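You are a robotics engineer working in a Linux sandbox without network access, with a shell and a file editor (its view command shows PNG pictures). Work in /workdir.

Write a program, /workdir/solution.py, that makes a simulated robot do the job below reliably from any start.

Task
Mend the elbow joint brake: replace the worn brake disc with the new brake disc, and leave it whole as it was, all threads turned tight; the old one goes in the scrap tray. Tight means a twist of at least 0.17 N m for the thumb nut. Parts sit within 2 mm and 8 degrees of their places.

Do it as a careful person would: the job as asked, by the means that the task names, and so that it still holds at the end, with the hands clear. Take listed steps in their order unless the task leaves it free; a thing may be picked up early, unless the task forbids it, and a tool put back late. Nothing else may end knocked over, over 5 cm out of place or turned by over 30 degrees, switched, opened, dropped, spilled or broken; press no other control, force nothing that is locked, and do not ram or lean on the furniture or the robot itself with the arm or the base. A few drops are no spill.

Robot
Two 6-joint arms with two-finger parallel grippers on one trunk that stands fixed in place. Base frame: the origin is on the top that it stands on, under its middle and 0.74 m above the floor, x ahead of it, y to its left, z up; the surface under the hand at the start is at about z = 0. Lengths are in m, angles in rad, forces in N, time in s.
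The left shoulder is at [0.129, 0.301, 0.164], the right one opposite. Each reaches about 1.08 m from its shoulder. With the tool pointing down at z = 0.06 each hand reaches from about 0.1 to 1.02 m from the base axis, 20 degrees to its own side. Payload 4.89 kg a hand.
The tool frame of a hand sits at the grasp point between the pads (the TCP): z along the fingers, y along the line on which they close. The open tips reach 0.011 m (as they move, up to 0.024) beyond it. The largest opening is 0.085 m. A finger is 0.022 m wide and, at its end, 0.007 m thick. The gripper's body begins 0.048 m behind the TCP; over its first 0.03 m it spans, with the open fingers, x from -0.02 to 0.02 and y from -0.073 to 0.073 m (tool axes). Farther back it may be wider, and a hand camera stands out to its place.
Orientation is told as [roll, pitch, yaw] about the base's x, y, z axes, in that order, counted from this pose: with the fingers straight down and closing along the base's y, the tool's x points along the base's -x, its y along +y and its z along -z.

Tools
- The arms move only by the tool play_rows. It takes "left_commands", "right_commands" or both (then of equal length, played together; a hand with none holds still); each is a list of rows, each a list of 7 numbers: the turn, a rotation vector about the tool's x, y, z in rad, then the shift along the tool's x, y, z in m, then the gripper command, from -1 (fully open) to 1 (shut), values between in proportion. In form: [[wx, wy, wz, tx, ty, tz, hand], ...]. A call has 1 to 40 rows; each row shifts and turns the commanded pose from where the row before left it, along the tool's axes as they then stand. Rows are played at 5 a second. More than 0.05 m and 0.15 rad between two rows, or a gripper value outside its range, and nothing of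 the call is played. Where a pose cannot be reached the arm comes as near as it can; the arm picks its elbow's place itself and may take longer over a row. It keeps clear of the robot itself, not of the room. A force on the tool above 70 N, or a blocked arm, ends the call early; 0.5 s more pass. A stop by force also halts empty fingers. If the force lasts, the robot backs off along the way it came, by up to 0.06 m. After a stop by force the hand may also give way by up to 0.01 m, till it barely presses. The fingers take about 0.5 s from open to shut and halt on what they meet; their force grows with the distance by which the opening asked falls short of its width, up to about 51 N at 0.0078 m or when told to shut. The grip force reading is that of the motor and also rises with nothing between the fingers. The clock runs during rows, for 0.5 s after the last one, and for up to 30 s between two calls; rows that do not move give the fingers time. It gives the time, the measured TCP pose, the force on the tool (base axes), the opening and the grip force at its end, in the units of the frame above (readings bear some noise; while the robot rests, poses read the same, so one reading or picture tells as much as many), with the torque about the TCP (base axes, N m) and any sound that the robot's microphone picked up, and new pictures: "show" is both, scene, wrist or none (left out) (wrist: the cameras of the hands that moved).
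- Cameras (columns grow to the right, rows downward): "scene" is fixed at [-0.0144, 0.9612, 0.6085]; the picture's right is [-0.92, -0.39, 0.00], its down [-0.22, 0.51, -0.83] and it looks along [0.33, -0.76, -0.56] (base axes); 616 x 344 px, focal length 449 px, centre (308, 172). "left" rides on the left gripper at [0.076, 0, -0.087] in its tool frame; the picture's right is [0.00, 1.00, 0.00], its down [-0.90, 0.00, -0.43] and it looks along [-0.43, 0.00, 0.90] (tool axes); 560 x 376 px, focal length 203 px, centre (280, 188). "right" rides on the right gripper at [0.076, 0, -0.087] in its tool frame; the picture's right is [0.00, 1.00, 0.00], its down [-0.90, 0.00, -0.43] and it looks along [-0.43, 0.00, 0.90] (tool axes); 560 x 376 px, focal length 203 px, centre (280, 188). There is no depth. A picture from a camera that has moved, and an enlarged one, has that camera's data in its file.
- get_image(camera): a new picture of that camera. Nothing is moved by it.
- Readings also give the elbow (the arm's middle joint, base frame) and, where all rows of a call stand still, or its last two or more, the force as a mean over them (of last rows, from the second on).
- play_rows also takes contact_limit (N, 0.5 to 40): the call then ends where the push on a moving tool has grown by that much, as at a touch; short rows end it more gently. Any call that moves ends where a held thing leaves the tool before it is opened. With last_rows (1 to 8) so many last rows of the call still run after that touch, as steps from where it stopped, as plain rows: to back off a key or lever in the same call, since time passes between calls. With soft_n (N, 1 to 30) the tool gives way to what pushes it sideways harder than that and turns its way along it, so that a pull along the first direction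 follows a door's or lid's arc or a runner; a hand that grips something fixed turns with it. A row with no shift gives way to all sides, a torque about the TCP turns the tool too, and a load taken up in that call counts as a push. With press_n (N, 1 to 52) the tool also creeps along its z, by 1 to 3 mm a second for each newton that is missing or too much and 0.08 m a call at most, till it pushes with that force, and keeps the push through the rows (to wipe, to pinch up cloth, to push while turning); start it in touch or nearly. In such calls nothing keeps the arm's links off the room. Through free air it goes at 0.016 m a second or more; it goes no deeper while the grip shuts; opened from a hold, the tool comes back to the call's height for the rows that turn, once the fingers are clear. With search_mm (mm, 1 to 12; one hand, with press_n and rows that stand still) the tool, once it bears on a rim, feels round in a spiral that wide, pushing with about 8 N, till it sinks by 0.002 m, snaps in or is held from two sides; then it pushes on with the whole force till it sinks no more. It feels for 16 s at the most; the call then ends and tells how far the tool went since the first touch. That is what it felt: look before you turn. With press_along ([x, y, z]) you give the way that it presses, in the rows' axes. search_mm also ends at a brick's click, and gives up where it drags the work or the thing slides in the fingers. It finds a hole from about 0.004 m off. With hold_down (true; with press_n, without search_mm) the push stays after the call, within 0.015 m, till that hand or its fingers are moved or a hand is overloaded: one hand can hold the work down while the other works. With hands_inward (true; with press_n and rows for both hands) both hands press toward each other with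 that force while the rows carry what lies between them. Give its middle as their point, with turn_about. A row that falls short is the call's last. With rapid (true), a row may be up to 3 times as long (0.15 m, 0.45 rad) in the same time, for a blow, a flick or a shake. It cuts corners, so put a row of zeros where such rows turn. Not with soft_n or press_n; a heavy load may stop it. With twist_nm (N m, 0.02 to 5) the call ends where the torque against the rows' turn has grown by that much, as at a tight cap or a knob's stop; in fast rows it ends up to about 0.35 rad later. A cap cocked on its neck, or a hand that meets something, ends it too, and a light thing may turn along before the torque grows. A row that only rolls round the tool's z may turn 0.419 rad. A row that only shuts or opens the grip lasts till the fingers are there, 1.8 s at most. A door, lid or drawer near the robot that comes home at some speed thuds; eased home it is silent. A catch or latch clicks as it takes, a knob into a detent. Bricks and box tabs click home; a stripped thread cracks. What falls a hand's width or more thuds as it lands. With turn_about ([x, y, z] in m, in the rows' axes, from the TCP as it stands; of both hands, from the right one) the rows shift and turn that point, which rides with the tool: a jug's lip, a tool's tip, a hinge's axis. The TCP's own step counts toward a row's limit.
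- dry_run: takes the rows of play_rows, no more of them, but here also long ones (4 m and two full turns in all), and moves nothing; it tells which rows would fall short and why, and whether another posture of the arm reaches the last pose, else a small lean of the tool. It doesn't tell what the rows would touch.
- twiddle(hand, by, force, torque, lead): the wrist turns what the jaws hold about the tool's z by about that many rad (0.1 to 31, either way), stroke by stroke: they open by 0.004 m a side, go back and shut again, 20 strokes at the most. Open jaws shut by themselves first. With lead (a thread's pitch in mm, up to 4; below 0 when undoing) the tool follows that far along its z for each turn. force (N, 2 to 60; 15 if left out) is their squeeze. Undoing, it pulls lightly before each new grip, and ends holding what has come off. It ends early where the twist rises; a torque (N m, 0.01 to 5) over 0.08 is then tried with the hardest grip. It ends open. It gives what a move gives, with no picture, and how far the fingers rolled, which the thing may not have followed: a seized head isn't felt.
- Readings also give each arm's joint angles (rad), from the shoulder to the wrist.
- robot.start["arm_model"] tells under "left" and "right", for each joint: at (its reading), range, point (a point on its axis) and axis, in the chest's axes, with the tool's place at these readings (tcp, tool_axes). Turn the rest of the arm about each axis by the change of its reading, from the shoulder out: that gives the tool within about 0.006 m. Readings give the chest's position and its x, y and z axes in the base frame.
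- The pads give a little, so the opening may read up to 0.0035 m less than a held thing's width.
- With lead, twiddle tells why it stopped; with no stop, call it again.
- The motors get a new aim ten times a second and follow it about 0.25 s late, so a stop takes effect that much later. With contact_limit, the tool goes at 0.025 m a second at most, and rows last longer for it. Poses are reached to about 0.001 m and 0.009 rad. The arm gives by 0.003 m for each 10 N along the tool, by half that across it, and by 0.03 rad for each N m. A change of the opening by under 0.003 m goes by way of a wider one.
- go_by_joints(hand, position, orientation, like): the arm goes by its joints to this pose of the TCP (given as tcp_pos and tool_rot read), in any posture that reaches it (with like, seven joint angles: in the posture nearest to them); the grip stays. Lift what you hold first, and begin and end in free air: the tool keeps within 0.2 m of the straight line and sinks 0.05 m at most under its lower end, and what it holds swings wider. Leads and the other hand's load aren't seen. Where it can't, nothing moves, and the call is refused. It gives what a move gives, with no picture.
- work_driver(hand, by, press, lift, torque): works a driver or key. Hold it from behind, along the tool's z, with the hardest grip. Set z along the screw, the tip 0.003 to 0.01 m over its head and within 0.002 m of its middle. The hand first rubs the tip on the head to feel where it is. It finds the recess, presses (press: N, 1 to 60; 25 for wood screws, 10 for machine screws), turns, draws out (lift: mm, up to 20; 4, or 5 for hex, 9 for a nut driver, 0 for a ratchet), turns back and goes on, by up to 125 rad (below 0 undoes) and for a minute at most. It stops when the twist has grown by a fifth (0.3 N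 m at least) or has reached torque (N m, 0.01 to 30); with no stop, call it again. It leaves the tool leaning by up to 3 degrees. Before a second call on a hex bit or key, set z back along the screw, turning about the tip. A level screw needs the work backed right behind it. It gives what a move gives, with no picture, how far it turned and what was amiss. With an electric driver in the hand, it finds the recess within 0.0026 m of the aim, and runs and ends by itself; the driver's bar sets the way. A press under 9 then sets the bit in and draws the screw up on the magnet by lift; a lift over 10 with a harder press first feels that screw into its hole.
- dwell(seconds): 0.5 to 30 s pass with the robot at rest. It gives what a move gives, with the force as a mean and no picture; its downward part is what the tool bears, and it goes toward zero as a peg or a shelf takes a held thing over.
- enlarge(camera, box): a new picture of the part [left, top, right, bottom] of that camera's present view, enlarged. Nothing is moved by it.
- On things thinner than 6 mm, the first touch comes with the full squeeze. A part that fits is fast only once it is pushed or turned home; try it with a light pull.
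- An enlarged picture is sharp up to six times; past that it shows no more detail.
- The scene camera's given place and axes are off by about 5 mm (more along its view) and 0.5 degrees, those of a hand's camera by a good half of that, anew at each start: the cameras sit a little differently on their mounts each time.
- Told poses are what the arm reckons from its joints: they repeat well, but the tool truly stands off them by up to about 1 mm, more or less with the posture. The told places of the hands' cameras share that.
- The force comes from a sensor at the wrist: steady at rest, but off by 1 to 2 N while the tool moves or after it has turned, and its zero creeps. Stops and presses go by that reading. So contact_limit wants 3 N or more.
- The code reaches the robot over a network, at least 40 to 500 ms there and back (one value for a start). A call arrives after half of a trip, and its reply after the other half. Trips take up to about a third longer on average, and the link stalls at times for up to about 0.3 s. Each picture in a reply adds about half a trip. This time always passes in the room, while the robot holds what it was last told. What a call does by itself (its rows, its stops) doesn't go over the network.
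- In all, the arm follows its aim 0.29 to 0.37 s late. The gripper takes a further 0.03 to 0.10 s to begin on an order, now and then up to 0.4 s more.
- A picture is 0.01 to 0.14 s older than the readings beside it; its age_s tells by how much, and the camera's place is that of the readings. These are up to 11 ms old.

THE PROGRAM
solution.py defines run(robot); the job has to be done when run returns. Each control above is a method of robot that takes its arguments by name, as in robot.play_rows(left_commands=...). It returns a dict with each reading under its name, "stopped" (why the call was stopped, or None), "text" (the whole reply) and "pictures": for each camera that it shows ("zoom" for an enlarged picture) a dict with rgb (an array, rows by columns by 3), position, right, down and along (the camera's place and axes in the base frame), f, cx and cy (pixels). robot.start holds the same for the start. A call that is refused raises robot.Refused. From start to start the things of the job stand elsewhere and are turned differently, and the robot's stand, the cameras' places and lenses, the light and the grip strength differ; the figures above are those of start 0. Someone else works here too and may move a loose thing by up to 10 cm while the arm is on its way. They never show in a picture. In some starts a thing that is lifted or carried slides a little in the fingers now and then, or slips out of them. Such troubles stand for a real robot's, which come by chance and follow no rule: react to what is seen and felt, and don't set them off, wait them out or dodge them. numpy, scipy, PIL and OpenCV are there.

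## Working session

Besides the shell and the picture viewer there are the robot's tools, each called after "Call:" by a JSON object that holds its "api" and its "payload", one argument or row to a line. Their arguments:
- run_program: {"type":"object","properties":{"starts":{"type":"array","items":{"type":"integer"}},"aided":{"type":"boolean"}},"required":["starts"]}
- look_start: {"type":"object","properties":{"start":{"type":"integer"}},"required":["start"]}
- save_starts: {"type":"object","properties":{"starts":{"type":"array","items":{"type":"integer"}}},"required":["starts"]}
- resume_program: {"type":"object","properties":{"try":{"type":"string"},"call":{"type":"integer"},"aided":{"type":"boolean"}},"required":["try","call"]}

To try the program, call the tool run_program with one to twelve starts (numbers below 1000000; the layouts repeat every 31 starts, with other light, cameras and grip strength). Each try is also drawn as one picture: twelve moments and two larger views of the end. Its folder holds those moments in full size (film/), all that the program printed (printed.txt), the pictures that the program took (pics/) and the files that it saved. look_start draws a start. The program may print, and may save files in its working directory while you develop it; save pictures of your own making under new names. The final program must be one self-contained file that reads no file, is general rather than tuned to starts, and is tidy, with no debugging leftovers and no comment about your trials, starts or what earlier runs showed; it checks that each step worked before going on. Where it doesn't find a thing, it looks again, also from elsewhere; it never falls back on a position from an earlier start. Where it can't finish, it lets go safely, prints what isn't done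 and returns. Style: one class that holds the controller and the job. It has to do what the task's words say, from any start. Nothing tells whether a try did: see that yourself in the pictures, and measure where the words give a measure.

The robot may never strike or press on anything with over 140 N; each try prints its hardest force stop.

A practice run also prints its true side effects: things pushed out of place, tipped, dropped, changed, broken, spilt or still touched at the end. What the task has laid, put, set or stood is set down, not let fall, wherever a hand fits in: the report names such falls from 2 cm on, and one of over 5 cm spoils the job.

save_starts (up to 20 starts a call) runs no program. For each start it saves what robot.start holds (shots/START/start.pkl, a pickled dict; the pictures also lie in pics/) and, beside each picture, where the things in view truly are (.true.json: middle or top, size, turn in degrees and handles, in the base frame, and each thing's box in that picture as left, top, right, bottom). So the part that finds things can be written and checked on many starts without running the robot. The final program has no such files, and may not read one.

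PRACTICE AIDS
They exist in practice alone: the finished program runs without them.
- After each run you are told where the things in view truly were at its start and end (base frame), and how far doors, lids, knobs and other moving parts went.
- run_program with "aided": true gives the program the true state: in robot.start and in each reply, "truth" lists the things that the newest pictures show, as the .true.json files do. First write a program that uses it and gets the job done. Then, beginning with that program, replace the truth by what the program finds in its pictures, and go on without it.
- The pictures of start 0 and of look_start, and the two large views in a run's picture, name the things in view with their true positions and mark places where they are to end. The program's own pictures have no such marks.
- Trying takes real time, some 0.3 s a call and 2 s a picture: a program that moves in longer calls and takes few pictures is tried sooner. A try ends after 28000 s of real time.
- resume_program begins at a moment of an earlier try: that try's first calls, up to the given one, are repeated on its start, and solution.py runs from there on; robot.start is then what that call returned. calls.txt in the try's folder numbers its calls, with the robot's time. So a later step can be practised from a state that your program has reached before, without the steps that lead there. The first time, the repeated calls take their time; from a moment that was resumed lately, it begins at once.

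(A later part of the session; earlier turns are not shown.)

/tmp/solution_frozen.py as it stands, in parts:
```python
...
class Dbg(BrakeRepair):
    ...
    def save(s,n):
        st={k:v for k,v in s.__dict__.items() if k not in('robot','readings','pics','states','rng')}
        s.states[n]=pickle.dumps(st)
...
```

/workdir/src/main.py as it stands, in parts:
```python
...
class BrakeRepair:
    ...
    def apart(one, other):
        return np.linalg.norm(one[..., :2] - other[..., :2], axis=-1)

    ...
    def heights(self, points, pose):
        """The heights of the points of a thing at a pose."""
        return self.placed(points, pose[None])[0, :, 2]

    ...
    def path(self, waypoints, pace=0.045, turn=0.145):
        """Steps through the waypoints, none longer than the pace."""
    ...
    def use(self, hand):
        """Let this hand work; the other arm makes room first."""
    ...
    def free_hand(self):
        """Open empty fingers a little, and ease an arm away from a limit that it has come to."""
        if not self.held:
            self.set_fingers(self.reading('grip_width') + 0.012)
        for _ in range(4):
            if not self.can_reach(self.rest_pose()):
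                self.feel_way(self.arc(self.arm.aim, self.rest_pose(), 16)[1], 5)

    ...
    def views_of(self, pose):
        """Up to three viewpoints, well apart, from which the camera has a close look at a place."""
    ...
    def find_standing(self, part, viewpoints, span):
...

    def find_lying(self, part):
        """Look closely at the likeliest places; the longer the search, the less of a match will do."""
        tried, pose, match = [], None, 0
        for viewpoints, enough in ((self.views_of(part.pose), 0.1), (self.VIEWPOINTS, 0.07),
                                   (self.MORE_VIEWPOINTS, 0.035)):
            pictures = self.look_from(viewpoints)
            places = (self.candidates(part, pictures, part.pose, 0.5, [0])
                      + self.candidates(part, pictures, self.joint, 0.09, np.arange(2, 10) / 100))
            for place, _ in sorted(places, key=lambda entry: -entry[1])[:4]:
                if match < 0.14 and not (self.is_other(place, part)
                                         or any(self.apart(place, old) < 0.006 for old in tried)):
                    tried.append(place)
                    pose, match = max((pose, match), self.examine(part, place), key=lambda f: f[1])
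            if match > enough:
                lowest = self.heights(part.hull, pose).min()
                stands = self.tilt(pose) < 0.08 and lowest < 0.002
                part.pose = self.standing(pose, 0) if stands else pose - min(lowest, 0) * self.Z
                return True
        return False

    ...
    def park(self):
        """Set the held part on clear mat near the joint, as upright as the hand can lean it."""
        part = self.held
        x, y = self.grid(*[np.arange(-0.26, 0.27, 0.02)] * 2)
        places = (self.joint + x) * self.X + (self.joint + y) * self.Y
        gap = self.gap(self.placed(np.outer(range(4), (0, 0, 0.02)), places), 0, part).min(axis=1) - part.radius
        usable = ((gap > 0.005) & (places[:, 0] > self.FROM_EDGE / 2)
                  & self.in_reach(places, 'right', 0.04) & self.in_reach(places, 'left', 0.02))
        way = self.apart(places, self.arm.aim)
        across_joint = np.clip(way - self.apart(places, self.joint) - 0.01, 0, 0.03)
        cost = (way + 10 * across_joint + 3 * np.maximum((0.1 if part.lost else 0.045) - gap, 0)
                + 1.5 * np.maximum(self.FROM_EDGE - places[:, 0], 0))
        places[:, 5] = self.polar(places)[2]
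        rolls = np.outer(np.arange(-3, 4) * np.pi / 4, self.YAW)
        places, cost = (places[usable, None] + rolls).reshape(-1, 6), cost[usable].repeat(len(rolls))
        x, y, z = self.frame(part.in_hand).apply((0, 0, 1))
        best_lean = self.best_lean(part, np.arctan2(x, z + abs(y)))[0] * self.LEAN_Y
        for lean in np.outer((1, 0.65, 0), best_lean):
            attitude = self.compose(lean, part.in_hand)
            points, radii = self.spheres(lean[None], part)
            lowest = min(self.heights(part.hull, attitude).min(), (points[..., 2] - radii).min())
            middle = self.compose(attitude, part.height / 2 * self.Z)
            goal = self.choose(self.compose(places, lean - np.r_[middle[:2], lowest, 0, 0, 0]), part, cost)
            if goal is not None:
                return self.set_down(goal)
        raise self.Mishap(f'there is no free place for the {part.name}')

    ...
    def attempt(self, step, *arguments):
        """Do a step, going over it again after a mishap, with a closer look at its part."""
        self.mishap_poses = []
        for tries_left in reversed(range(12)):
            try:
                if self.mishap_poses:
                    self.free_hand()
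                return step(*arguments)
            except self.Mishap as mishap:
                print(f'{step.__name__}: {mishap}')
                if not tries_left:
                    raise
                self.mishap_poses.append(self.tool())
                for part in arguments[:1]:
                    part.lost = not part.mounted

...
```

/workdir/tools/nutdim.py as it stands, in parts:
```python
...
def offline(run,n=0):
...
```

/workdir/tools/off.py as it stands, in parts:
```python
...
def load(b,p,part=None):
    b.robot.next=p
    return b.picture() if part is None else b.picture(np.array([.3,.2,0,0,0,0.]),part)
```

```bash
cd /workdir && grep -E "MISHAP|PINCH|LAID|ANY.*share 0\.(09|1|2)|go_down|grasp/travel.*conta" runs/027_start2/log.txt | cut -c1-230 | head -70
```

```text
   ANY 428 worn disc from [433.0, 311.0, 29.0] mid [433.5, 323.9, 27.1] tilt 90 share 0.13 21.3s TRUE [0.433, 0.323, 0.028] y29.0 t90 [-0.005, 0.061]
 491 t854 r grasp/travel n13 conta=8 p=393.8,305.5,85.1 r=0.231,-0.413,-2.623 F=0,-0,0 Tz=0.05 w=32.0
 492 t855 r go_down/settle n1  p=395.6,306.5,81.4 r=0.231,-0.413,-2.623 F=-0,-0,1 Tz=0.02 w=32.0
 493 t856 r go_down/settle n1  p=394.8,307.1,81.0 r=0.231,-0.413,-2.623 F=0,-0,0 Tz=0.03 w=32.0
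 494 t857 r go_down/settle n1  p=394.4,306.7,81.2 r=0.240,-0.404,-2.614 F=-0,-0,0 Tz=0.0 w=32.0
 495 t858 r grasp/go_down n8 conta=6 p=397.2,308.2,75.2 r=0.236,-0.405,-2.614 F=1,1,1 Tz=0.03 w=32.0 stopped in row 5 
MISHAP call 495 the fingers met something on the way to the worn disc
   ANY 520 worn disc from [435.0, 307.0, 29.0] mid [433.6, 323.7, 26.8] tilt 90 share 0.12 21.2s TRUE [0.433, 0.323, 0.028] y29.0 t90 [-0.005, 0.061]
   ANY 556 worn disc from [433.0, 339.0, -4.0] mid [433.4, 323.8, 26.6] tilt 90 share 0.15 19.6s TRUE [0.433, 0.323, 0.028] y29.0 t90 [-0.005, 0.061]
 581 t978 r grasp/travel n14 conta=8 p=385.6,300.5,81.4 r=0.207,-0.353,-2.622 F=0,-0,0 Tz=0.03 w=32.4
 582 t979 r go_down/settle n1  p=387.6,301.5,77.4 r=0.207,-0.353,-2.622 F=0,0,1 Tz=0.05 w=32.4
 583 t980 r go_down/settle n1  p=388.3,302.4,76.7 r=0.207,-0.353,-2.622 F=-0,0,2 Tz=0.01 w=32.4
 584 t981 r grasp/go_down n8 conta=6 p=389.3,303.6,75.3 r=0.206,-0.353,-2.622 F=0,1,1 Tz=0.02 w=32.4 stopped in row 3 
MISHAP call 584 the fingers met something on the way to the worn disc
   ANY 633 worn disc from [433.0, 337.0, -4.0] mid [433.4, 323.9, 25.9] tilt 90 share 0.14 17.9s TRUE [0.433, 0.323, 0.028] y29.0 t90 [-0.005, 0.061]
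 658 t1067 r grasp/travel n13 conta=8 p=391.4,304.1,84.6 r=0.231,-0.386,-2.612 F=-0,0,1 Tz=0.0 w=31.6
 659 t1068 r go_down/settle n1  p=392.5,304.4,80.4 r=0.231,-0.386,-2.612 F=-0,0,0 Tz=0.0 w=31.6
 660 t1069 r go_down/settle n1  p=393.1,305.3,80.6 r=0.228,-0.388,-2.621 F=-0,0,0 Tz=-0.01 w=31.6
 661 t1071 r grasp/go_down n8 conta=6 p=404.3,311.9,53.6 r=0.227,-0.389,-2.621 F=0,0,0 Tz=0.03 w=31.6
   PINCH worn disc w=8.0/7.2 hand tilt 26 room [1.0, 86.0]
MISHAP call 668 the right hand met something on its way down
   LAID worn disc tilt 90 hand 0 low 0.8 at [373.0, 295.0]
 842 t1393 r grasp/travel n13 conta=8 p=377.4,290.3,83.0 r=-0.039,0.002,0.248 F=-0,-1,0 Tz=-0.01 w=46.0
 843 t1394 r go_down/settle n1  p=377.4,291.0,79.7 r=-0.039,-0.001,0.248 F=-0,0,4 Tz=-0.02 w=46.0
 844 t1395 r go_down/settle n1  p=378.4,291.3,79.3 r=-0.035,0.003,0.257 F=-2,0,4 Tz=-0.04 w=46.0
 845 t1396 r go_down/settle n1  p=378.5,291.7,79.1 r=-0.035,0.003,0.257 F=-1,0,4 Tz=-0.03 w=46.0
 846 t1397 r grasp/go_down n8 conta=6 p=379.1,292.0,77.1 r=-0.036,0.001,0.257 F=-0,2,0 Tz=0.0 w=46.0 stopped in row 3 
MISHAP call 846 the fingers met something on the way to the worn disc
 981 t1635 r grasp/travel n14 conta=8 p=367.6,303.8,77.7 r=-0.264,-0.240,-2.848 F=0,-0,1 Tz=0.0 w=46.0
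 982 t1636 r go_down/settle n1  p=369.2,302.5,73.4 r=-0.265,-0.240,-2.848 F=0,0,-0 Tz=0.01 w=46.0
 983 t1637 r go_down/settle n1  p=369.8,303.6,73.5 r=-0.266,-0.244,-2.848 F=0,-0,0 Tz=-0.01 w=46.0
 984 t1639 r grasp/go_down n8 conta=6 p=373.6,300.4,63.1 r=-0.270,-0.247,-2.846 F=0,-0,1 Tz=0.0 w=46.0 stopped in row 6 
MISHAP call 984 the fingers met something on the way to the worn disc
 1120 t1910 r grasp/travel n13 conta=8 p=377.1,291.8,82.3 r=-0.049,0.000,0.248 F=0,-0,0 Tz=0.01 w=46.0
 1121 t1911 r go_down/settle n1  p=377.1,291.7,77.2 r=-0.049,0.000,0.248 F=0,-1,1 Tz=0.03 w=46.0
 1122 t1912 r go_down/settle n1  p=378.6,291.9,78.3 r=-0.054,-0.007,0.258 F=0,-1,0 Tz=0.02 w=46.0
 1123 t1913 r grasp/go_down n8 conta=6 p=378.2,292.3,71.5 r=-0.056,-0.008,0.258 F=0,1,0 Tz=0.0 w=46.0 stopped in row 4 
MISHAP call 1123 the fingers met something on the way to the worn disc
   ANY 1148 worn disc from [352.0, 285.0, 26.0] mid [369.8, 287.5, 27.9] tilt 90 share 0.10 21.3s TRUE [0.37, 0.287, 0.028] y-88.0 t90 [0.0, 0.056]
 1262 t2158 r grasp/travel n15 conta=8 p=368.1,305.0,76.1 r=-0.283,-0.260,-2.847 F=0,0,0 Tz=0.0 w=46.0
 1263 t2159 r go_down/settle n1  p=369.5,304.3,72.1 r=-0.283,-0.260,-2.847 F=0,0,-0 Tz=0.0 w=46.0
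 1264 t2160 r grasp/go_down n8 conta=6 p=372.6,300.3,62.1 r=-0.287,-0.260,-2.848 F=0,-1,2 Tz=-0.03 w=46.4 stopped in row 6 
MISHAP call 1264 the fingers met something on the way to the worn disc
 1400 t2406 r grasp/travel n14 conta=8 p=367.6,306.4,79.1 r=-0.218,-0.232,-2.866 F=0,0,0 Tz=0.0 w=46.4
 1401 t2407 r go_down/settle n1  p=369.4,305.4,74.4 r=-0.218,-0.232,-2.866 F=0,-0,-0 Tz=0.01 w=46.4
 1402 t2408 r go_down/settle n1  p=369.0,305.6,74.0 r=-0.224,-0.236,-2.857 F=0,0,-0 Tz=-0.02 w=46.4
 1403 t2409 r go_down/settle n1  p=370.2,305.7,73.7 r=-0.224,-0.236,-2.857 F=0,0,0 Tz=-0.01 w=46.4
 1404 t2410 r grasp/go_down n8 conta=6 p=373.1,303.1,63.8 r=-0.222,-0.240,-2.859 F=0,-0,10 Tz=0.01 w=46.0 stopped in row 6 
MISHAP call 1404 the fingers met something on the way to the worn disc
   ANY 1481 worn disc from [355.0, 284.0, 14.0] mid [370.0, 287.4, 28.1] tilt 90 share 0.11 15.7s TRUE [0.37, 0.287, 0.028] y-79.0 t90 [0.0, 0.056]
 1540 t2631 r grasp/travel n14 conta=8 p=368.9,302.5,78.6 r=-0.225,-0.231,0.283 F=-0,-1,1 Tz=0.02 w=46.4
 1541 t2632 r go_down/settle n1  p=370.4,301.3,73.4 r=-0.226,-0.229,0.283 F=-0,-1,1 Tz=0.03 w=46.4
 1542 t2634 r grasp/go_down n8 conta=6 p=373.7,298.6,62.9 r=-0.227,-0.230,0.285 F=0,-0,1 Tz=-0.03 w=46.4 stopped in row 6 
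MISHAP call 1542 the fingers met something on the way to the worn disc
   ANY 1567 worn disc from [352.0, 285.0, 26.0] mid [369.4, 289.5, 28.1] tilt 91 share 0.15 20.8s TRUE [0.369, 0.289, 0.028] y-79.0 t90 [0.0, 0.056]
 1588 t2693 r grasp/travel n13 conta=8 p=378.7,294.4,83.1 r=-0.036,0.007,0.255 F=0,0,0 Tz=0.01 w=46.4
 1589 t2694 r go_down/settle n1  p=378.6,294.5,77.8 r=-0.036,0.007,0.255 F=1,-0,0 Tz=0.0 w=46.4
 1590 t2695 r go_down/settle n1  p=379.6,293.9,77.9 r=-0.037,0.006,0.264 F=0,-0,1 Tz=-0.01 w=46.4
 1591 t2697 r grasp/go_down n8 conta=6 p=378.7,292.7,48.0 r=-0.037,0.006,0.264 F=-0,0,-1 Tz=0.01 w=46.4
   PINCH worn disc w=42.4/28.1 hand tilt 2 room [3.0, 15.0]
MISHAP call 1592 the fingers did not close on the worn disc
 1772 t3064 r grasp/travel n15 conta=8 p=336.5,284.6,74.8 r=-0.096,-0.413,0.211 F=0,-0,0 Tz=0.04 w=46.0
 1773 t3065 r go_down/settle n1  p=337.1,284.0,70.9 r=-0.096,-0.413,0.211 F=0,-0,0 Tz=0.03 w=46.0
 1774 t3066 r go_down/settle n1  p=338.9,284.2,70.8 r=-0.096,-0.413,0.211 F=0,-0,0 Tz=0.02 w=46.0
 1775 t3066 r go_down/settle n1  p=338.1,284.7,70.2 r=-0.102,-0.418,0.205 F=0,-1,-0 Tz=0.02 w=46.0
 1776 t3069 r grasp/go_down n8 conta=6 p=349.6,281.6,42.8 r=-0.103,-0.416,0.205 F=-0,-0,0 Tz=0.05 w=46.0
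   PINCH worn disc w=0.0/28.1 hand tilt 25 room [2.0, 77.0]
MISHAP call 1777 the fingers did not close on the worn disc
   ANY 1804 worn disc from [419.0, 279.0, 11.0] mid [417.7, 279.5, 7.4] tilt 179 share 0.20 21.0s TRUE [0.417, 0.279, 0.008] y177.0 t180 [0.0, 0.016]
 1837 t3172 r grasp/travel n22 conta=8 p=388.4,301.9,46.5 r=-0.531,-0.700,-0.627 F=0,-0,0 Tz=0.03 w=72.0
```

View /workdir/runs/027_start2/film.png

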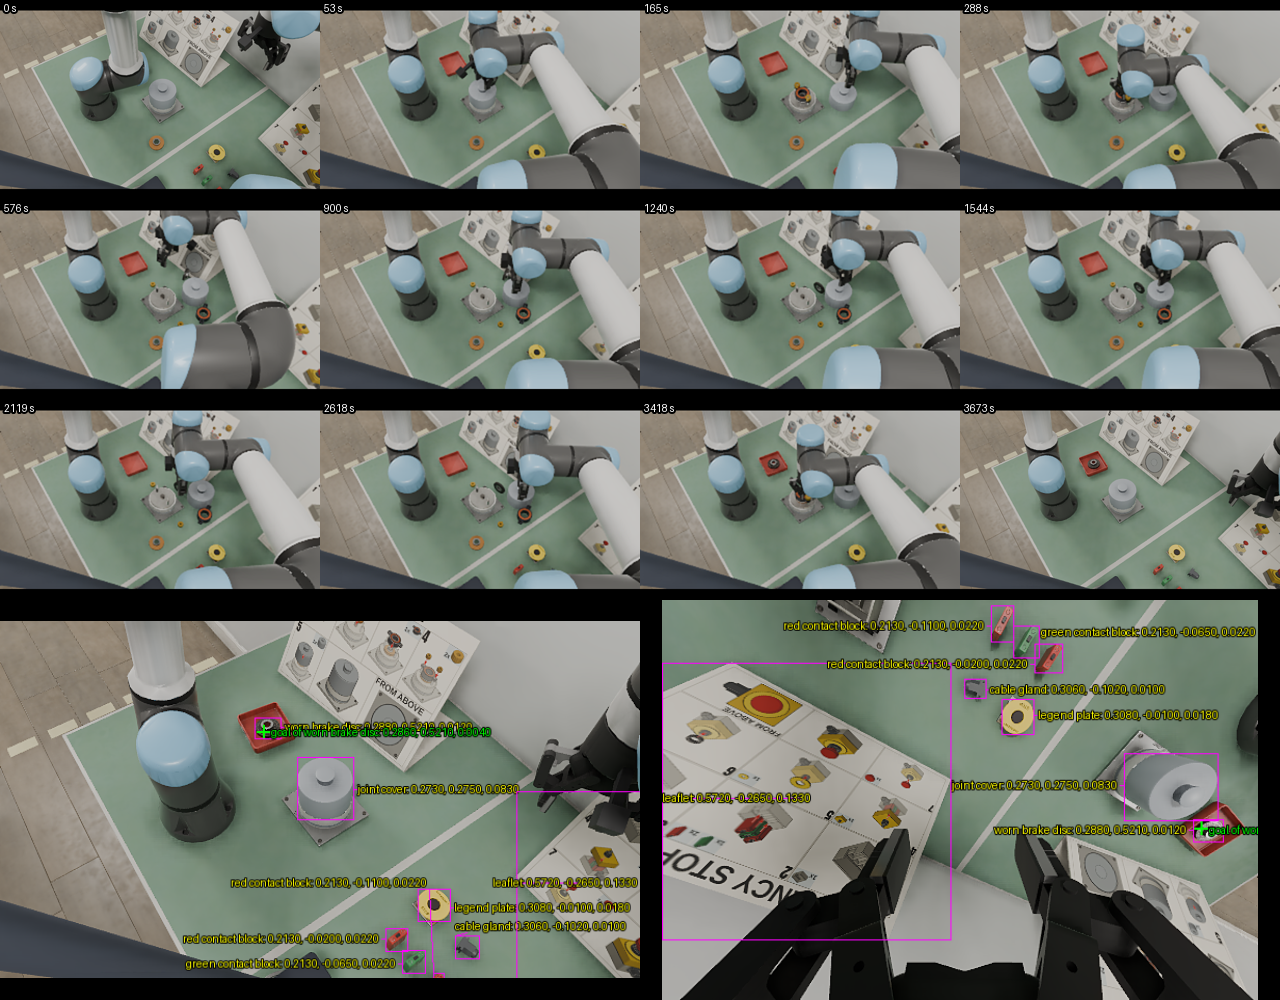

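```bash
cd /workdir && awk '/^ 661 t/,/^ 700 t/' runs/027_start2/log.txt | cut -c1-210 | head -40; grep -E "cover" runs/026_start2/log.txt | cut -c1-200 | head -20; python - <<'E'
import pickle,numpy as np
st=pickle.load(open('runs/027_start2/states.pkl','rb')); print(sorted(st))
import sys; sys.path[:0]=['tools','.']
from tg import *
b,P,pic=offline('027_start2',860)
print([(p.name,p.mounted,np.round(p.pose,3).tolist()) for p in b.parts])
for n in sorted(P):
    if 820<n<845: print(n,P[n]['who'],P[n]['name'],[(t['name'][:8],t['centre']) for t in P[n]['truth'] or [] if 'centre' in t and 0.1<t['centre'][1]<.45 and t['centre'][2]<.1])
E
grep -E "ANY|FIT" runs/027_start2/log.txt | awk '$2>670 && $2<1000' | cut -c1-200
```

```text
 661 t1071 r grasp/go_down n8 conta=6 p=404.3,311.9,53.6 r=0.227,-0.389,-2.621 F=0,0,0 Tz=0.03 w=31.6
 662 t1072 r close_on/set_fingers n1  p=404.2,311.9,53.7 r=0.228,-0.388,-2.621 F=-0,0,0 Tz=0.04 w=8.0
   PINCH worn disc w=8.0/7.2 hand tilt 26 room [1.0, 86.0]
 663 t1074 r lift/lift n4 conta=30 p=404.5,311.7,65.1 r=0.227,-0.389,-2.621 F=0,0,-1 Tz=-0.02 w=8.0
 666 t1075 r set_down/travel n3  p=404.5,311.8,138.1 r=0.227,-0.389,-2.621 F=0,0,-1 Tz=-0.04 w=8.0
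 667 t1078 r set_down/travel n9  p=364.1,291.9,138.7 r=-0.000,-0.006,2.545 F=1,1,-1 Tz=-0.08 w=8.0
 668 t1080 r set_down/travel n16 conta=8 p=364.0,292.2,119.4 r=0.007,-0.011,2.548 F=-0,2,2 Tz=0.05 w=8.0 stopped in row 8 
MISHAP call 668 the right hand met something on its way down
 675 t1087 r set_down/travel n28  p=368.5,276.3,119.7 r=-0.003,0.003,-1.372 F=-6,2,-7 Tz=0.09 w=8.0
 676 t1090 r set_down/travel n11 conta=8 p=368.7,276.7,76.4 r=-0.003,0.005,-1.370 F=0,0,0 Tz=-0.01 w=8.0
 677 t1092 r park/set_down n6 conta=4 p=368.8,276.8,65.6 r=-0.001,0.003,-1.370 F=-1,0,1 Tz=0.0 w=8.0 stopped in row 5 
 678 t1093 r release/set_fingers n1  p=368.2,276.3,65.7 r=-0.001,0.003,-1.370 F=-0,0,0 Tz=-0.01 w=32.0
 679 t1094 r release/back_off n3  p=368.7,277.0,100.7 r=-0.001,0.003,-1.370 F=-0,0,-0 Tz=-0.02 w=32.0
   LAID worn disc tilt 90 hand 0 low 0.8 at [373.0, 295.0]
 684 t1095 r find_lying/travel n1  p=368.2,277.0,133.3 r=-0.001,0.003,-1.370 F=0,0,-0 Tz=-0.02 w=32.0
 685 t1099 r find_lying/travel n17  p=365.7,293.5,169.5 r=-0.002,0.004,0.990 F=3,-1,4 Tz=-0.08 w=32.0
 686 t1101 r travel/set_fingers n1  p=365.7,293.5,169.4 r=-0.001,0.003,0.988 F=4,-1,4 Tz=-0.07 w=84.8
 689 t1104 r find_lying/travel n11  p=365.7,293.4,169.0 r=0.003,0.004,-0.581 F=1,-0,1 Tz=-0.03 w=84.8
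 692 t1109 r find_lying/travel n22  p=365.4,293.9,169.1 r=-0.003,0.004,2.569 F=5,-2,6 Tz=-0.08 w=84.8
 698 t1113 r examine/travel n11  p=355.4,289.1,169.2 r=-0.001,0.006,0.998 F=4,-0,4 Tz=-0.07 w=84.8
 701 t1116 r examine/travel n11  p=355.2,289.3,168.9 r=-0.000,0.004,-0.576 F=1,0,1 Tz=-0.01 w=84.8
 704 t1122 r examine/travel n22  p=355.1,289.6,169.2 r=-0.002,0.004,2.571 F=6,-1,6 Tz=-0.08 w=84.8
   ANY 699 worn disc from [351.0, 285.0, 26.0] mid [368.1, 286.9, 34.7] tilt 90 share 0.05 20.9s TRUE [0.37, 0.287, 0.028] y102.0 t90 [-0.001, 0.057]
 710 t1145 r examine/travel n11  p=315.2,318.2,169.2 r=-0.002,0.001,1.065 F=4,-1,4 Tz=-0.07 w=84.8
 713 t1148 r examine/travel n11  p=314.8,317.5,169.1 r=-0.001,0.003,-0.513 F=1,-0,1 Tz=-0.02 w=84.8
 716 t1154 r examine/travel n22  p=314.7,317.6,169.3 r=-0.003,-0.001,2.639 F=6,-2,6 Tz=-0.09 w=84.8
   ANY 711 worn disc from [317.0, 315.0, 5.0] mid [333.3, 299.5, 27.8] tilt 82 share 0.02 21.9s TRUE [0.37, 0.287, 0.028] y102.0 t90 [-0.001, 0.057]
 722 t1180 r examine/travel n18  p=329.0,360.3,169.4 r=-0.002,0.004,0.091 F=2,-1,2 Tz=-0.01 w=84.8
 725 t1185 r examine/travel n22  p=329.2,359.9,169.0 r=-0.001,0.007,-3.037 F=5,-1,7 Tz=-0.08 w=84.8
 728 t1192 r examine/travel n29  p=302.7,396.0,169.6 r=0.000,0.003,-0.958 F=0,-0,1 Tz=-0.01 w=84.8
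 731 t1197 r find_lying/travel n18  p=297.0,20.1,319.9 r=0.002,-0.002,1.564 F=4,-1,5 Tz=-0.07 w=84.8
 734 t1200 r find_lying/travel n11  p=377.9,180.1,299.5 r=-0.002,0.002,3.131 F=6,-2,6 Tz=-0.09 w=84.8
 737 t1203 r find_lying/travel n11  p=269.6,310.6,269.4 r=-0.005,0.007,1.560 F=5,-1,5 Tz=-0.07 w=84.8
 740 t1206 r find_lying/travel n11  p=169.2,250.7,319.2 r=-0.002,0.005,-0.010 F=2,-0,2 Tz=-0.04 w=84.8
 743 t1209 r find_lying/travel n9  p=199.0,300.7,279.6 r=-0.004,0.004,-1.211 F=-0,0,1 Tz=0.0 w=84.8
 749 t1214 r examine/travel n15  p=380.0,285.9,169.3 r=-0.001,0.003,0.969 F=4,-1,4 Tz=-0.06 w=84.8
 752 t1217 r examine/travel n11  p=379.8,286.0,169.3 r=0.000,0.004,-0.611 F=1,-0,2 Tz=-0.02 w=84.8
 755 t1223 r examine/travel n26  p=375.7,226.9,169.5 r=-0.002,0.004,3.067 F=6,-1,6 Tz=-0.09 w=84.8
   ANY 750 worn disc from [353.0, 287.0, 11.0] mid [369.6, 287.7, 28.4] tilt 90 share 0.07 17.0s TRUE [0.37, 0.287, 0.028] y102.0 t90 [-0.001, 0.057]
 761 t1244 r examine/travel n16  p=395.1,176.3,169.4 r=-0.002,0.005,0.852 F=3,-1,4 Tz=-0.06 w=84.8
STEP measure_joint ['cover', ''] call 17
   FIT 20 calibrate cover [276.6, 275.1, 44.0] [0.0, 0.0, 0.0] d=[3.3, -3.9, 0.0] share 0.28 TRUE [0.273, 0.275, 0.083] y-90.0 t0 [0.044, 0.122]
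   FIT 23 calibrate cover [273.1, 278.2, 44.0] [0.0, 0.0, 0.0] d=[-0.3, -0.8, 0.0] share 0.26 TRUE [0.273, 0.275, 0.083] y-90.0 t0 [0.044, 0.122]
   FIT 26 calibrate cover [272.1, 275.3, 44.0] [0.0, 0.0, 0.0] d=[-1.3, -3.7, 0.0] share 0.23 TRUE [0.273, 0.275, 0.083] y-90.0 t0 [0.044, 0.122]
   CAL cover [273.38, 275.75, 44.0, 0.0, 0.0, 0.0] [-1.21, -0.74, 5.9, -0.87, -3.37, -0.74]
STEP remove ['cover'] call 26
DROP cover from joint [0.0, -0.0, 73.0] TRUE [0.273, 0.275, 0.084] y-90.0 t0 [0.045, 0.123]
MISHAP call 37 (induced) the cover slipped
   ANY 63 cover from [273.0, 275.0, 27.0] mid [273.2, 275.7, 84.0] tilt 0 share 0.14 18.6s TRUE [0.273, 0.275, 0.084] y-90.0 t0 [0.045, 0.123]
   PINCH cover w=35.6/35.5 hand tilt 20 room [26.0, 188.0]
   LAID cover tilt 0 hand 20 low 0.6 at [415.0, 197.0]
   ANY 106 cover from [415.0, 196.0, -4.0] mid [415.1, 197.1, 39.0] tilt 0 share 0.18 24.8s TRUE [0.415, 0.196, 0.039] y94.0 t0 [0.0, 0.078]
[408, 500, 589, 672, 851, 989, 1128, 1269, 1409, 1547, 1597, 1782, 1914, 1917, 1947, 1976, 2059, 2146, 2174, 2175]
[('cover', False, [0.415, 0.197, 0.0, 0.0, 0.0, 0.0]), ('first thumb nut', False, [0.273, 0.156, 0.0, 0.0, 0.0, 1.27]), ('second thumb nut', False, [0.293, 0.376, 0.0, 0.0, 0.0, 2.134]), ('magnet', False, [0.373, 0.138, 0.0, 0.0, 0.0, 0.651]), ('worn disc', False, [0.362, 0.286, 0.028, -0.408, 1.525, 0.751]), ('new disc', False, [0.156, 0.151, 0.0, 0.0, 0.0, -0.073])]
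822 examine worn disc [('new brak', [0.156, 0.148, 0.008]), ('brake ma', [0.372, 0.134, 0.012]), ('thumb nu', [0.293, 0.375, 0.008]), ('thumb nu', [0.273, 0.155, 0.008]), ('joint co', [0.408, 0.216, 0.039]), ('worn bra', [0.37, 0.287, 0.028])]
825 examine worn disc [('new brak', [0.156, 0.148, 0.008]), ('brake ma', [0.372, 0.134, 0.012]), ('thumb nu', [0.293, 0.375, 0.008]), ('thumb nu', [0.273, 0.155, 0.008]), ('joint co', [0.408, 0.216, 0.039]), ('worn bra', [0.37, 0.287, 0.028])]
831 find_standing None [('new brak', [0.156, 0.148, 0.008]), ('thumb nu', [0.293, 0.375, 0.008]), ('thumb nu', [0.273, 0.155, 0.008]), ('joint co', [0.408, 0.216, 0.039]), ('worn bra', [0.37, 0.287, 0.028])]
832 find_standing scrap tray [('new brak', [0.156, 0.148, 0.008]), ('thumb nu', [0.293, 0.375, 0.008]), ('thumb nu', [0.273, 0.155, 0.008]), ('joint co', [0.408, 0.216, 0.039]), ('worn bra', [0.37, 0.287, 0.028])]
   ANY 699 worn disc from [351.0, 285.0, 26.0] mid [368.1, 286.9, 34.7] tilt 90 share 0.05 20.9s TRUE [0.37, 0.287, 0.028] y102.0 t90 [-0.001, 0.057]
   ANY 711 worn disc from [317.0, 315.0, 5.0] mid [333.3, 299.5, 27.8] tilt 82 share 0.02 21.9s TRUE [0.37, 0.287, 0.028] y102.0 t90 [-0.001, 0.057]
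   ANY 750 worn disc from [353.0, 287.0, 11.0] mid [369.6, 287.7, 28.4] tilt 90 share 0.07 17.0s TRUE [0.37, 0.287, 0.028] y102.0 t90 [-0.001, 0.057]
   ANY 762 worn disc from [399.0, 171.0, -4.0] mid [389.4, 152.8, 19.3] tilt 14 share 0.00 14.4s TRUE [0.37, 0.287, 0.028] y102.0 t90 [-0.001, 0.057]
   ANY 774 worn disc from [389.0, 181.0, 11.0] mid [375.2, 179.5, 22.1] tilt 138 share 0.01 14.6s TRUE [0.37, 0.287, 0.028] y102.0 t90 [-0.001, 0.057]
   ANY 786 worn disc from [335.0, 231.0, 23.0] mid [332.1, 236.1, 27.5] tilt 81 share 0.05 14.9s TRUE [0.37, 0.287, 0.028] y102.0 t90 [-0.001, 0.057]
   ANY 807 worn disc from [351.0, 285.0, 29.0] mid [368.5, 287.6, 32.0] tilt 89 share 0.05 15.4s TRUE [0.37, 0.287, 0.028] y102.0 t90 [-0.001, 0.057]
   ANY 819 worn disc from [339.0, 250.0, 32.0] mid [337.8, 240.2, 27.4] tilt 75 share 0.05 14.5s TRUE [0.37, 0.287, 0.028] y102.0 t90 [-0.001, 0.057]
   FIT 832 find_standing scrap tray [285.1, 518.8, 0.0] [0.0, 0.0, 82.0] d=[-2.5, -1.4, 0.0] share 0.56 TRUE [0.286, 0.521, 0.011] y-98.0 t0 [0.0, 0.022]
   ANY 871 worn disc from [352.0, 284.0, 29.0] mid [368.6, 286.5, 33.1] tilt 74 share 0.06 19.5s TRUE [0.37, 0.287, 0.028] y102.0 t90 [-0.001, 0.057]
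   ANY 895 worn disc from [388.0, 276.0, 11.0] mid [370.8, 285.4, 26.9] tilt 89 share 0.05 19.3s TRUE [0.37, 0.287, 0.028] y102.0 t90 [-0.001, 0.057]
   ANY 922 worn disc from [356.0, 288.0, 2.0] mid [369.6, 287.7, 28.4] tilt 91 share 0.08 19.9s TRUE [0.37, 0.287, 0.028] y102.0 t90 [-0.001, 0.057]
   ANY 934 worn disc from [402.0, 168.0, -4.0] mid [391.6, 149.1, 14.9] tilt 12 share 0.00 21.7s TRUE [0.37, 0.287, 0.028] y102.0 t90 [-0.001, 0.057]
   ANY 958 worn disc from [334.0, 232.0, 26.0] mid [337.6, 235.5, 30.3] tilt 76 share 0.04 21.8s TRUE [0.37, 0.287, 0.028] y102.0 t90 [-0.001, 0.057]
   FIT 971 find_standing scrap tray [285.4, 522.1, 0.0] [0.0, 0.0, 82.1] d=[-1.7, 1.2, 0.0] share 0.53 TRUE [0.286, 0.521, 0.011] y-98.0 t0 [0.0, 0.022]
```

```bash
cd /workdir && python - <<'E'
import pickle
for run in ('026_start2','027_start2'):
    last=None
    for p in pickle.load(open(f'runs/{run}/pics.pkl','rb')):
        for t in p['truth'] or []:
            if t['name']=='joint cover' and t['centre'][:2]!=last: last=t['centre'][:2]; print(run,p['n'],p['who'],last)
E
awk '/^STEP scrap/,/^ 33[0-9] t/' runs/026_start2/log.txt | cut -c1-190 | tail -22
```

```text
026_start2 5 survey [0.273, 0.275]
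026_start2 94 find_lying [0.415, 0.196]
026_start2 278 find_lying [0.404, 0.233]
026_start2 335 find_lying [0.404, 0.232]
027_start2 416 find_lying [0.404, 0.232]
027_start2 508 find_lying [0.405, 0.228]
027_start2 597 find_lying [0.406, 0.222]
027_start2 687 find_lying [0.408, 0.216]
027_start2 859 find_lying [0.413, 0.211]
027_start2 1136 find_lying [0.415, 0.209]
027_start2 1605 find_lying [0.417, 0.206]
027_start2 1790 find_lying [0.437, 0.195]
027_start2 2164 see_in_hand [0.438, 0.195]
027_start2 2168 see_in_hand [0.273, 0.275]
 301 t518 r find_standing/travel n8  p=240.8,410.9,169.5 r=-0.001,-0.003,2.772 F=2,-1,1 Tz=-0.03 w=85.2
   FIT 303 find_standing scrap tray [285.4, 518.3, 0.0] [0.0, 0.0, 82.0] d=[-2.1, -0.6, 0.0] share 0.62 TRUE [0.286, 0.521, 0.011] y-98.0 t0 [0.0, 0.022]
   unreachable [0.283, 0.512, 0.043, 0.186, -0.073, 1.197]
   unreachable [0.283, 0.512, 0.043, 0.186, -0.073, 2.768]
   unreachable [0.28, 0.506, 0.077, 0.186, -0.073, -0.374]
 309 t523 r withdraw/travel n17  p=393.2,-74.9,350.4 r=0.005,-0.005,0.515 F=-2,1,-2 Tz=0.0 w=85.2
 310 t528 l grasp/use n23  p=326.7,501.5,377.1 r=0.008,0.002,0.796 F=-2,1,0 Tz=0.03 w=85.2
 313 t532 l grasp/travel n17  p=271.5,274.3,130.4 r=0.004,-0.002,-1.566 F=-2,-1,-1 Tz=-0.03 w=85.2
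 314 t534 l travel/set_fingers n1  p=271.7,274.5,130.4 r=0.004,-0.002,-1.566 F=-1,-0,-2 Tz=-0.03 w=46.4
 315 t535 l grasp/travel n4 conta=8 p=272.0,274.3,115.4 r=0.004,-0.002,-1.566 F=-0,-0,1 Tz=0.0 w=46.4
 316 t536 l go_down/settle n1  p=272.0,274.4,110.4 r=0.004,-0.002,-1.566 F=-1,-0,0 Tz=0.01 w=46.4
 317 t537 l go_down/settle n1  p=272.5,275.1,112.5 r=0.004,-0.002,-1.566 F=0,-1,-0 Tz=0.0 w=46.4
 318 t538 l go_down/settle n1  p=273.7,275.6,113.4 r=-0.004,0.003,-1.566 F=-0,-0,-0 Tz=0.01 w=46.4
 319 t540 l grasp/go_down n8 conta=6 p=274.0,275.5,82.6 r=-0.004,0.003,-1.566 F=0,0,1 Tz=0.01 w=46.4
 320 t542 l close_on/set_fingers n1  p=272.9,275.3,82.3 r=-0.004,0.007,-1.566 F=-2,0,1 Tz=0.0 w=28.0
 321 t545 l lift/lift n14 conta=30 p=273.2,275.9,137.9 r=-0.003,0.004,-1.566 F=-0,0,-0 Tz=-0.01 w=0.0
MISHAP call 321 the worn disc slipped out of the fingers
 322 t546 l free_hand/set_fingers n1  p=273.1,275.9,137.9 r=-0.004,0.003,-1.571 F=-0,0,-0 Tz=-0.01 w=12.0
 327 t548 l withdraw/travel n1  p=272.9,275.7,155.7 r=-0.004,0.002,-1.571 F=0,0,-0 Tz=-0.01 w=12.0
 328 t551 l withdraw/travel n11  p=292.2,263.7,399.0 r=-0.002,-0.002,-0.103 F=-0,1,1 Tz=0.02 w=12.0
 329 t558 l use/withdraw n32  p=-311.5,673.4,398.2 r=-0.002,-0.004,2.848 F=-0,3,3 Tz=0.09 w=12.0
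 334 t561 r find_lying/travel n11  p=272.9,276.8,168.9 r=-0.004,-0.004,1.089 F=-1,0,-1 Tz=0.0 w=85.2
```

```bash
cd /workdir && python - <<'E'
import sys; sys.path.insert(0,'tools'); from ed import *
rep("""                if self.mishap_poses:
                    self.free_hand()
""","""                if self.mishap_poses:
                    self.free_hand()
                    self.look_around(self.mishap_poses[-1])
""")
rep("""    def find_lying(self, part):
""","""    def look_around(self, place):
        \"\"\"With an empty hand, see whether the loose parts near a place still stand as they did.\"\"\"
        for part in self.parts:
            if (self.map is not None and not (self.held or part.mounted or part.lost)
                    and self.apart(part.pose, place) < 0.16):
                self.use('right')
                self.find_standing(part, self.views_of(part.pose), 0.18)

    def find_lying(self, part):
""")
rep("""                lowest = self.heights(part.hull, pose).min()
                stands =""","""                pose[5] = pose[5] if part.period else part.pose[5]
                lowest = self.heights(part.hull, pose).min()
                stands =""")
rep("""        cost = (way + 10 * across_joint + 3 * np.maximum((0.1 if part.lost else 0.045) - gap, 0)
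                + 1.5 * np.maximum(self.FROM_EDGE - places[:, 0], 0))
""","""        crowding = 5 * np.maximum(0.1 - gap, 0) if part.lost else 3 * np.maximum(0.045 - gap, 0)
        near_edge = np.maximum(self.FROM_EDGE - places[:, 0], 0)
        cost = way + 10 * across_joint + crowding + 1.5 * near_edge
""")
save()
E
awk 'length>100{print FILENAME":"NR": "$0}' src/main.py | cut -d: -f2- 
```

```text
95:                 'name': name, 'pose': None, 'mounted': True, 'lost': False, 'fell': False, 'period': 0,
109:                         looks=[(('brass', 0.004, 0.010, 0.0145), ('not brass', 0.018, 0.024, 0.007))],
121:                         solids=((self.ROUND, 0, 0, 0.0279, 0, 0.0072), (self.ROUND, 0, 0, 0.0138, 0, 0.016)),
126:                                          self.hexagon(0.01845, 0.016), self.hexagon(0.0164, 0.015)]),
130:         self.cover = part('cover', seat=0.044, height=0.078, radius=0.0525, grip=0.087, topples_from=0.6,
149:         self.magnet = part('magnet', seat=0.0582, height=0.024, radius=0.047, grip=0.027, period=np.pi,
151:                                     (0.022 * self.Y + 0.012 * self.Z + across, 0.012, 0.0238, 0.04)),
165:         self.tray = part('scrap tray', mounted=False, height=0.022, floor=0.004, radius=0.07, period=np.pi,
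172:             (self.ROUND, 0, 0, 0.009, 0, 0.0645), (self.ROUND, self.STUD_RADIUS, 0, 0.004, 0, 0.091)))
174:                           edges=np.hstack([self.hexagon(0.013, 0.0645), self.hexagon(0.016, 0.0626)]))
226:             outer = self.pose_of(outer[..., :3] + frame.apply(inner[..., :3]), frame * self.frame(inner))
299:         """Middles and radii of spheres that fill the hand at each pose, open and shut for a part."""
301:         x, side, opening, up = self.grid((-0.0075, 0, 0.0075), (-1, 1), openings, (0.0035, 0.011, 0.022))
308:         """At each hand pose: the wrist's three joints and two points of the forearm; the stretch."""
318:         return np.stack([last, middle, first, first + step, first + 2 * step], axis=1), stretch[:, 0]
350:         rows = np.c_[self.frame(steps).as_rotvec() * self.TOOL_SIGNS, steps[:, :3] * self.TOOL_SIGNS,
361:             if self.held and ('left the tool' in stop or self.reading('grip_width') < 0.6 * self.held.width):
374:         poses = np.linspace(*[(*self.polar(pose)[:2], *pose[2:5], self.roll(pose)) for pose in (start, goal)],
376:         poses[:, :2] = self.arm.base[:2] + poses[:, :1] * np.c_[np.cos(poses[:, 1]), np.sin(poses[:, 1])]
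434:             if np.hypot(*error[:2]) < 0.0008 and abs(error[2]) < 0.0012 and abs(error[3:]).max() < 0.011:
516:         pixels = self.project(view, self.circle(part.radius + margin, part.height, 16)[0] + pose[:3])
533:         return cv2.remap(np.asarray(image, np.float32), np.clip(pixels, -9, 9999).astype(np.float32),
554:         offset = steps[peak + 1] + np.clip((after - before) / (4 * (2 * top - before - after) + 1e-9),
559:         return SimpleNamespace(picture=picture, edges=edges, pixels=pixels + offset[:, None] * across,
575:         grid = np.hstack(self.grid(*(np.arange(-steps, steps + 1) / max(steps, 1) for _, steps in freedoms)))
578:             distance = np.linalg.norm(guess[:3] + (0, 0, edges[..., 2].mean()) - picture['position'])
580:                            * max(np.linalg.norm(way[:3]) / steps for way, steps in freedoms if steps))
597:             amounts = least_squares(lambda trial: np.r_[self.misfit(snaps, guess + trial @ ways), trial],
617:                 edges.append(np.dstack(np.broadcast_arrays(radius * np.cos(angle), radius * np.sin(angle), heights)))
629:         """The pose of a part that may lie any way up near a place, and how well the pictures match."""
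683:         scores = np.array([[np.mean([np.prod([match(picture, floor, *ring) for ring in look], axis=0)
686:         scores = np.array([cv2.GaussianBlur(score, (0, 0), 0.05 * part.radius / step) for score in scores])
710:             snaps = [self.snap(picture, part.edges, own, reach) for picture, own in zip(pictures, poses)]
712:                 lambda trial: np.r_[self.misfit(snaps, pose + trial[6:] * free, trial[:6]), trial[6:],
714:                 np.r_[self.camera_error, np.zeros(6)], loss='cauchy', f_scale=softness, x_scale=0.001).x
741:                   & (abs(self.roll(views)) < self.ROLL_RANGE) & (self.room(views).min(axis=0) > 0.01)
742:                   & (np.minimum(self.apart(views, other_base), self.apart(eyes, other_base)) > 0.18))
761:         raise self.Mishap('not found: ' + ', '.join(part.name for part in wanted if part.pose is None))
785:         mats = [cv2.erode(np.uint8(picture['tones']['mat']), np.ones((3, 3))) for picture in pictures]
799:         cells = [np.clip(np.round((points[..., k] - axis[0]) / self.CELL), 0, len(axis) - 1).astype(int)
805:         gaps = [self.outside(other, other.pose, points) for other in (*self.parts, self.tray, self.housing)
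807:         return np.min([self.gap_on_map(points - np.multiply.outer(radii, (0, 0, 0.5))), *gaps], axis=0) - radii
817:         """Whether the hand and its load keep off the bench and the things on it at all the poses."""
836:         roll, room = abs(self.roll(poses)), np.minimum(self.room(poses, part), self.room(overs, part))
837:         crowding = (5 * np.maximum(0.025 - room, 0) + 200 * np.maximum(0.0035 - room, 0)).sum(axis=0)
838:         cost = cost + 0.01 * roll + crowding + 0.3 * sum(like(failed) for failed in self.mishap_poses)
844:                 if all(self.can_reach(way[best], poses[best] - 0.012 * self.Z) for way in (overs, poses)):
853:             for other in self.parts if other is not part and (other in self.nuts or not other.mounted))
859:         if part.lost and not (self.find_standing(part, [*self.VIEWPOINTS, *self.MORE_VIEWPOINTS], 0.5)
886:         """Look closely at the likeliest places; the longer the search, the less of a match will do."""
946:         """Hand poses that pinch a part however it lies; those that hold well and right it cost least."""
947:         turn, angle, aside, depth = self.grid(np.arange(24) * np.pi / 12, np.arange(36) * np.pi / 18,
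952:         on_pads = np.minimum(self.FINGER_EDGE - abs(aside + along * np.sin(angle)), depth + along * np.cos(angle))
960:         free = (np.minimum(points[..., 2] - 0.0035, self.outside(part, part.pose, points)) - radii).min(axis=1)
964:         """The lean that sets a part held at each angle down nearest to upright, and the tilt left."""
977:             poses, cost = self.righting_grips(part, *line) if part.lost else self.upright_grips(part)
1041:         gap = self.gap(self.placed(np.outer(range(4), (0, 0, 0.02)), places), 0, part).min(axis=1) - part.radius
1051:         places, cost = (places[usable, None] + rolls).reshape(-1, 6), cost[usable].repeat(len(rolls))
1059:             goal = self.choose(self.compose(places, lean - np.r_[middle[:2], lowest, 0, 0, 0]), part, cost)
1065:         """See to it that a part just found stands upright on the bench, where this hand can take it."""
1095:         """The camera's misjudgement of distance and lean, while the held part is still on the bench."""
1143:         """Press the held nut on the stud's tip, and turn it about its own axis till the thread has it."""
1202:             floor = self.at_height(self.tray.pose * (1 - self.YAW), self.tray.floor + disc.radius * abs(lean))
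1203:             places = floor + lean * outward + np.outer(heading + np.arange(-1, 2) * np.pi / 2, self.YAW)
1218:             if self.apart(disc.pose, self.tray.pose) < 0.035 and (not disc.fell or len(self.mishap_poses) > 4):
1249:         """Carry a loose part to the joint and lower it till it bears; tell the hand's pose when home."""
1258:         self.travel(self.at_height(self.compose(seat, self.invert(part.in_hand)), self.safe_height()))
1317:         yield 'find the cover', self.measure_joint, self.cover, ((-2.1, 0.19), (0, 0.19), (2.1, 0.19))
```

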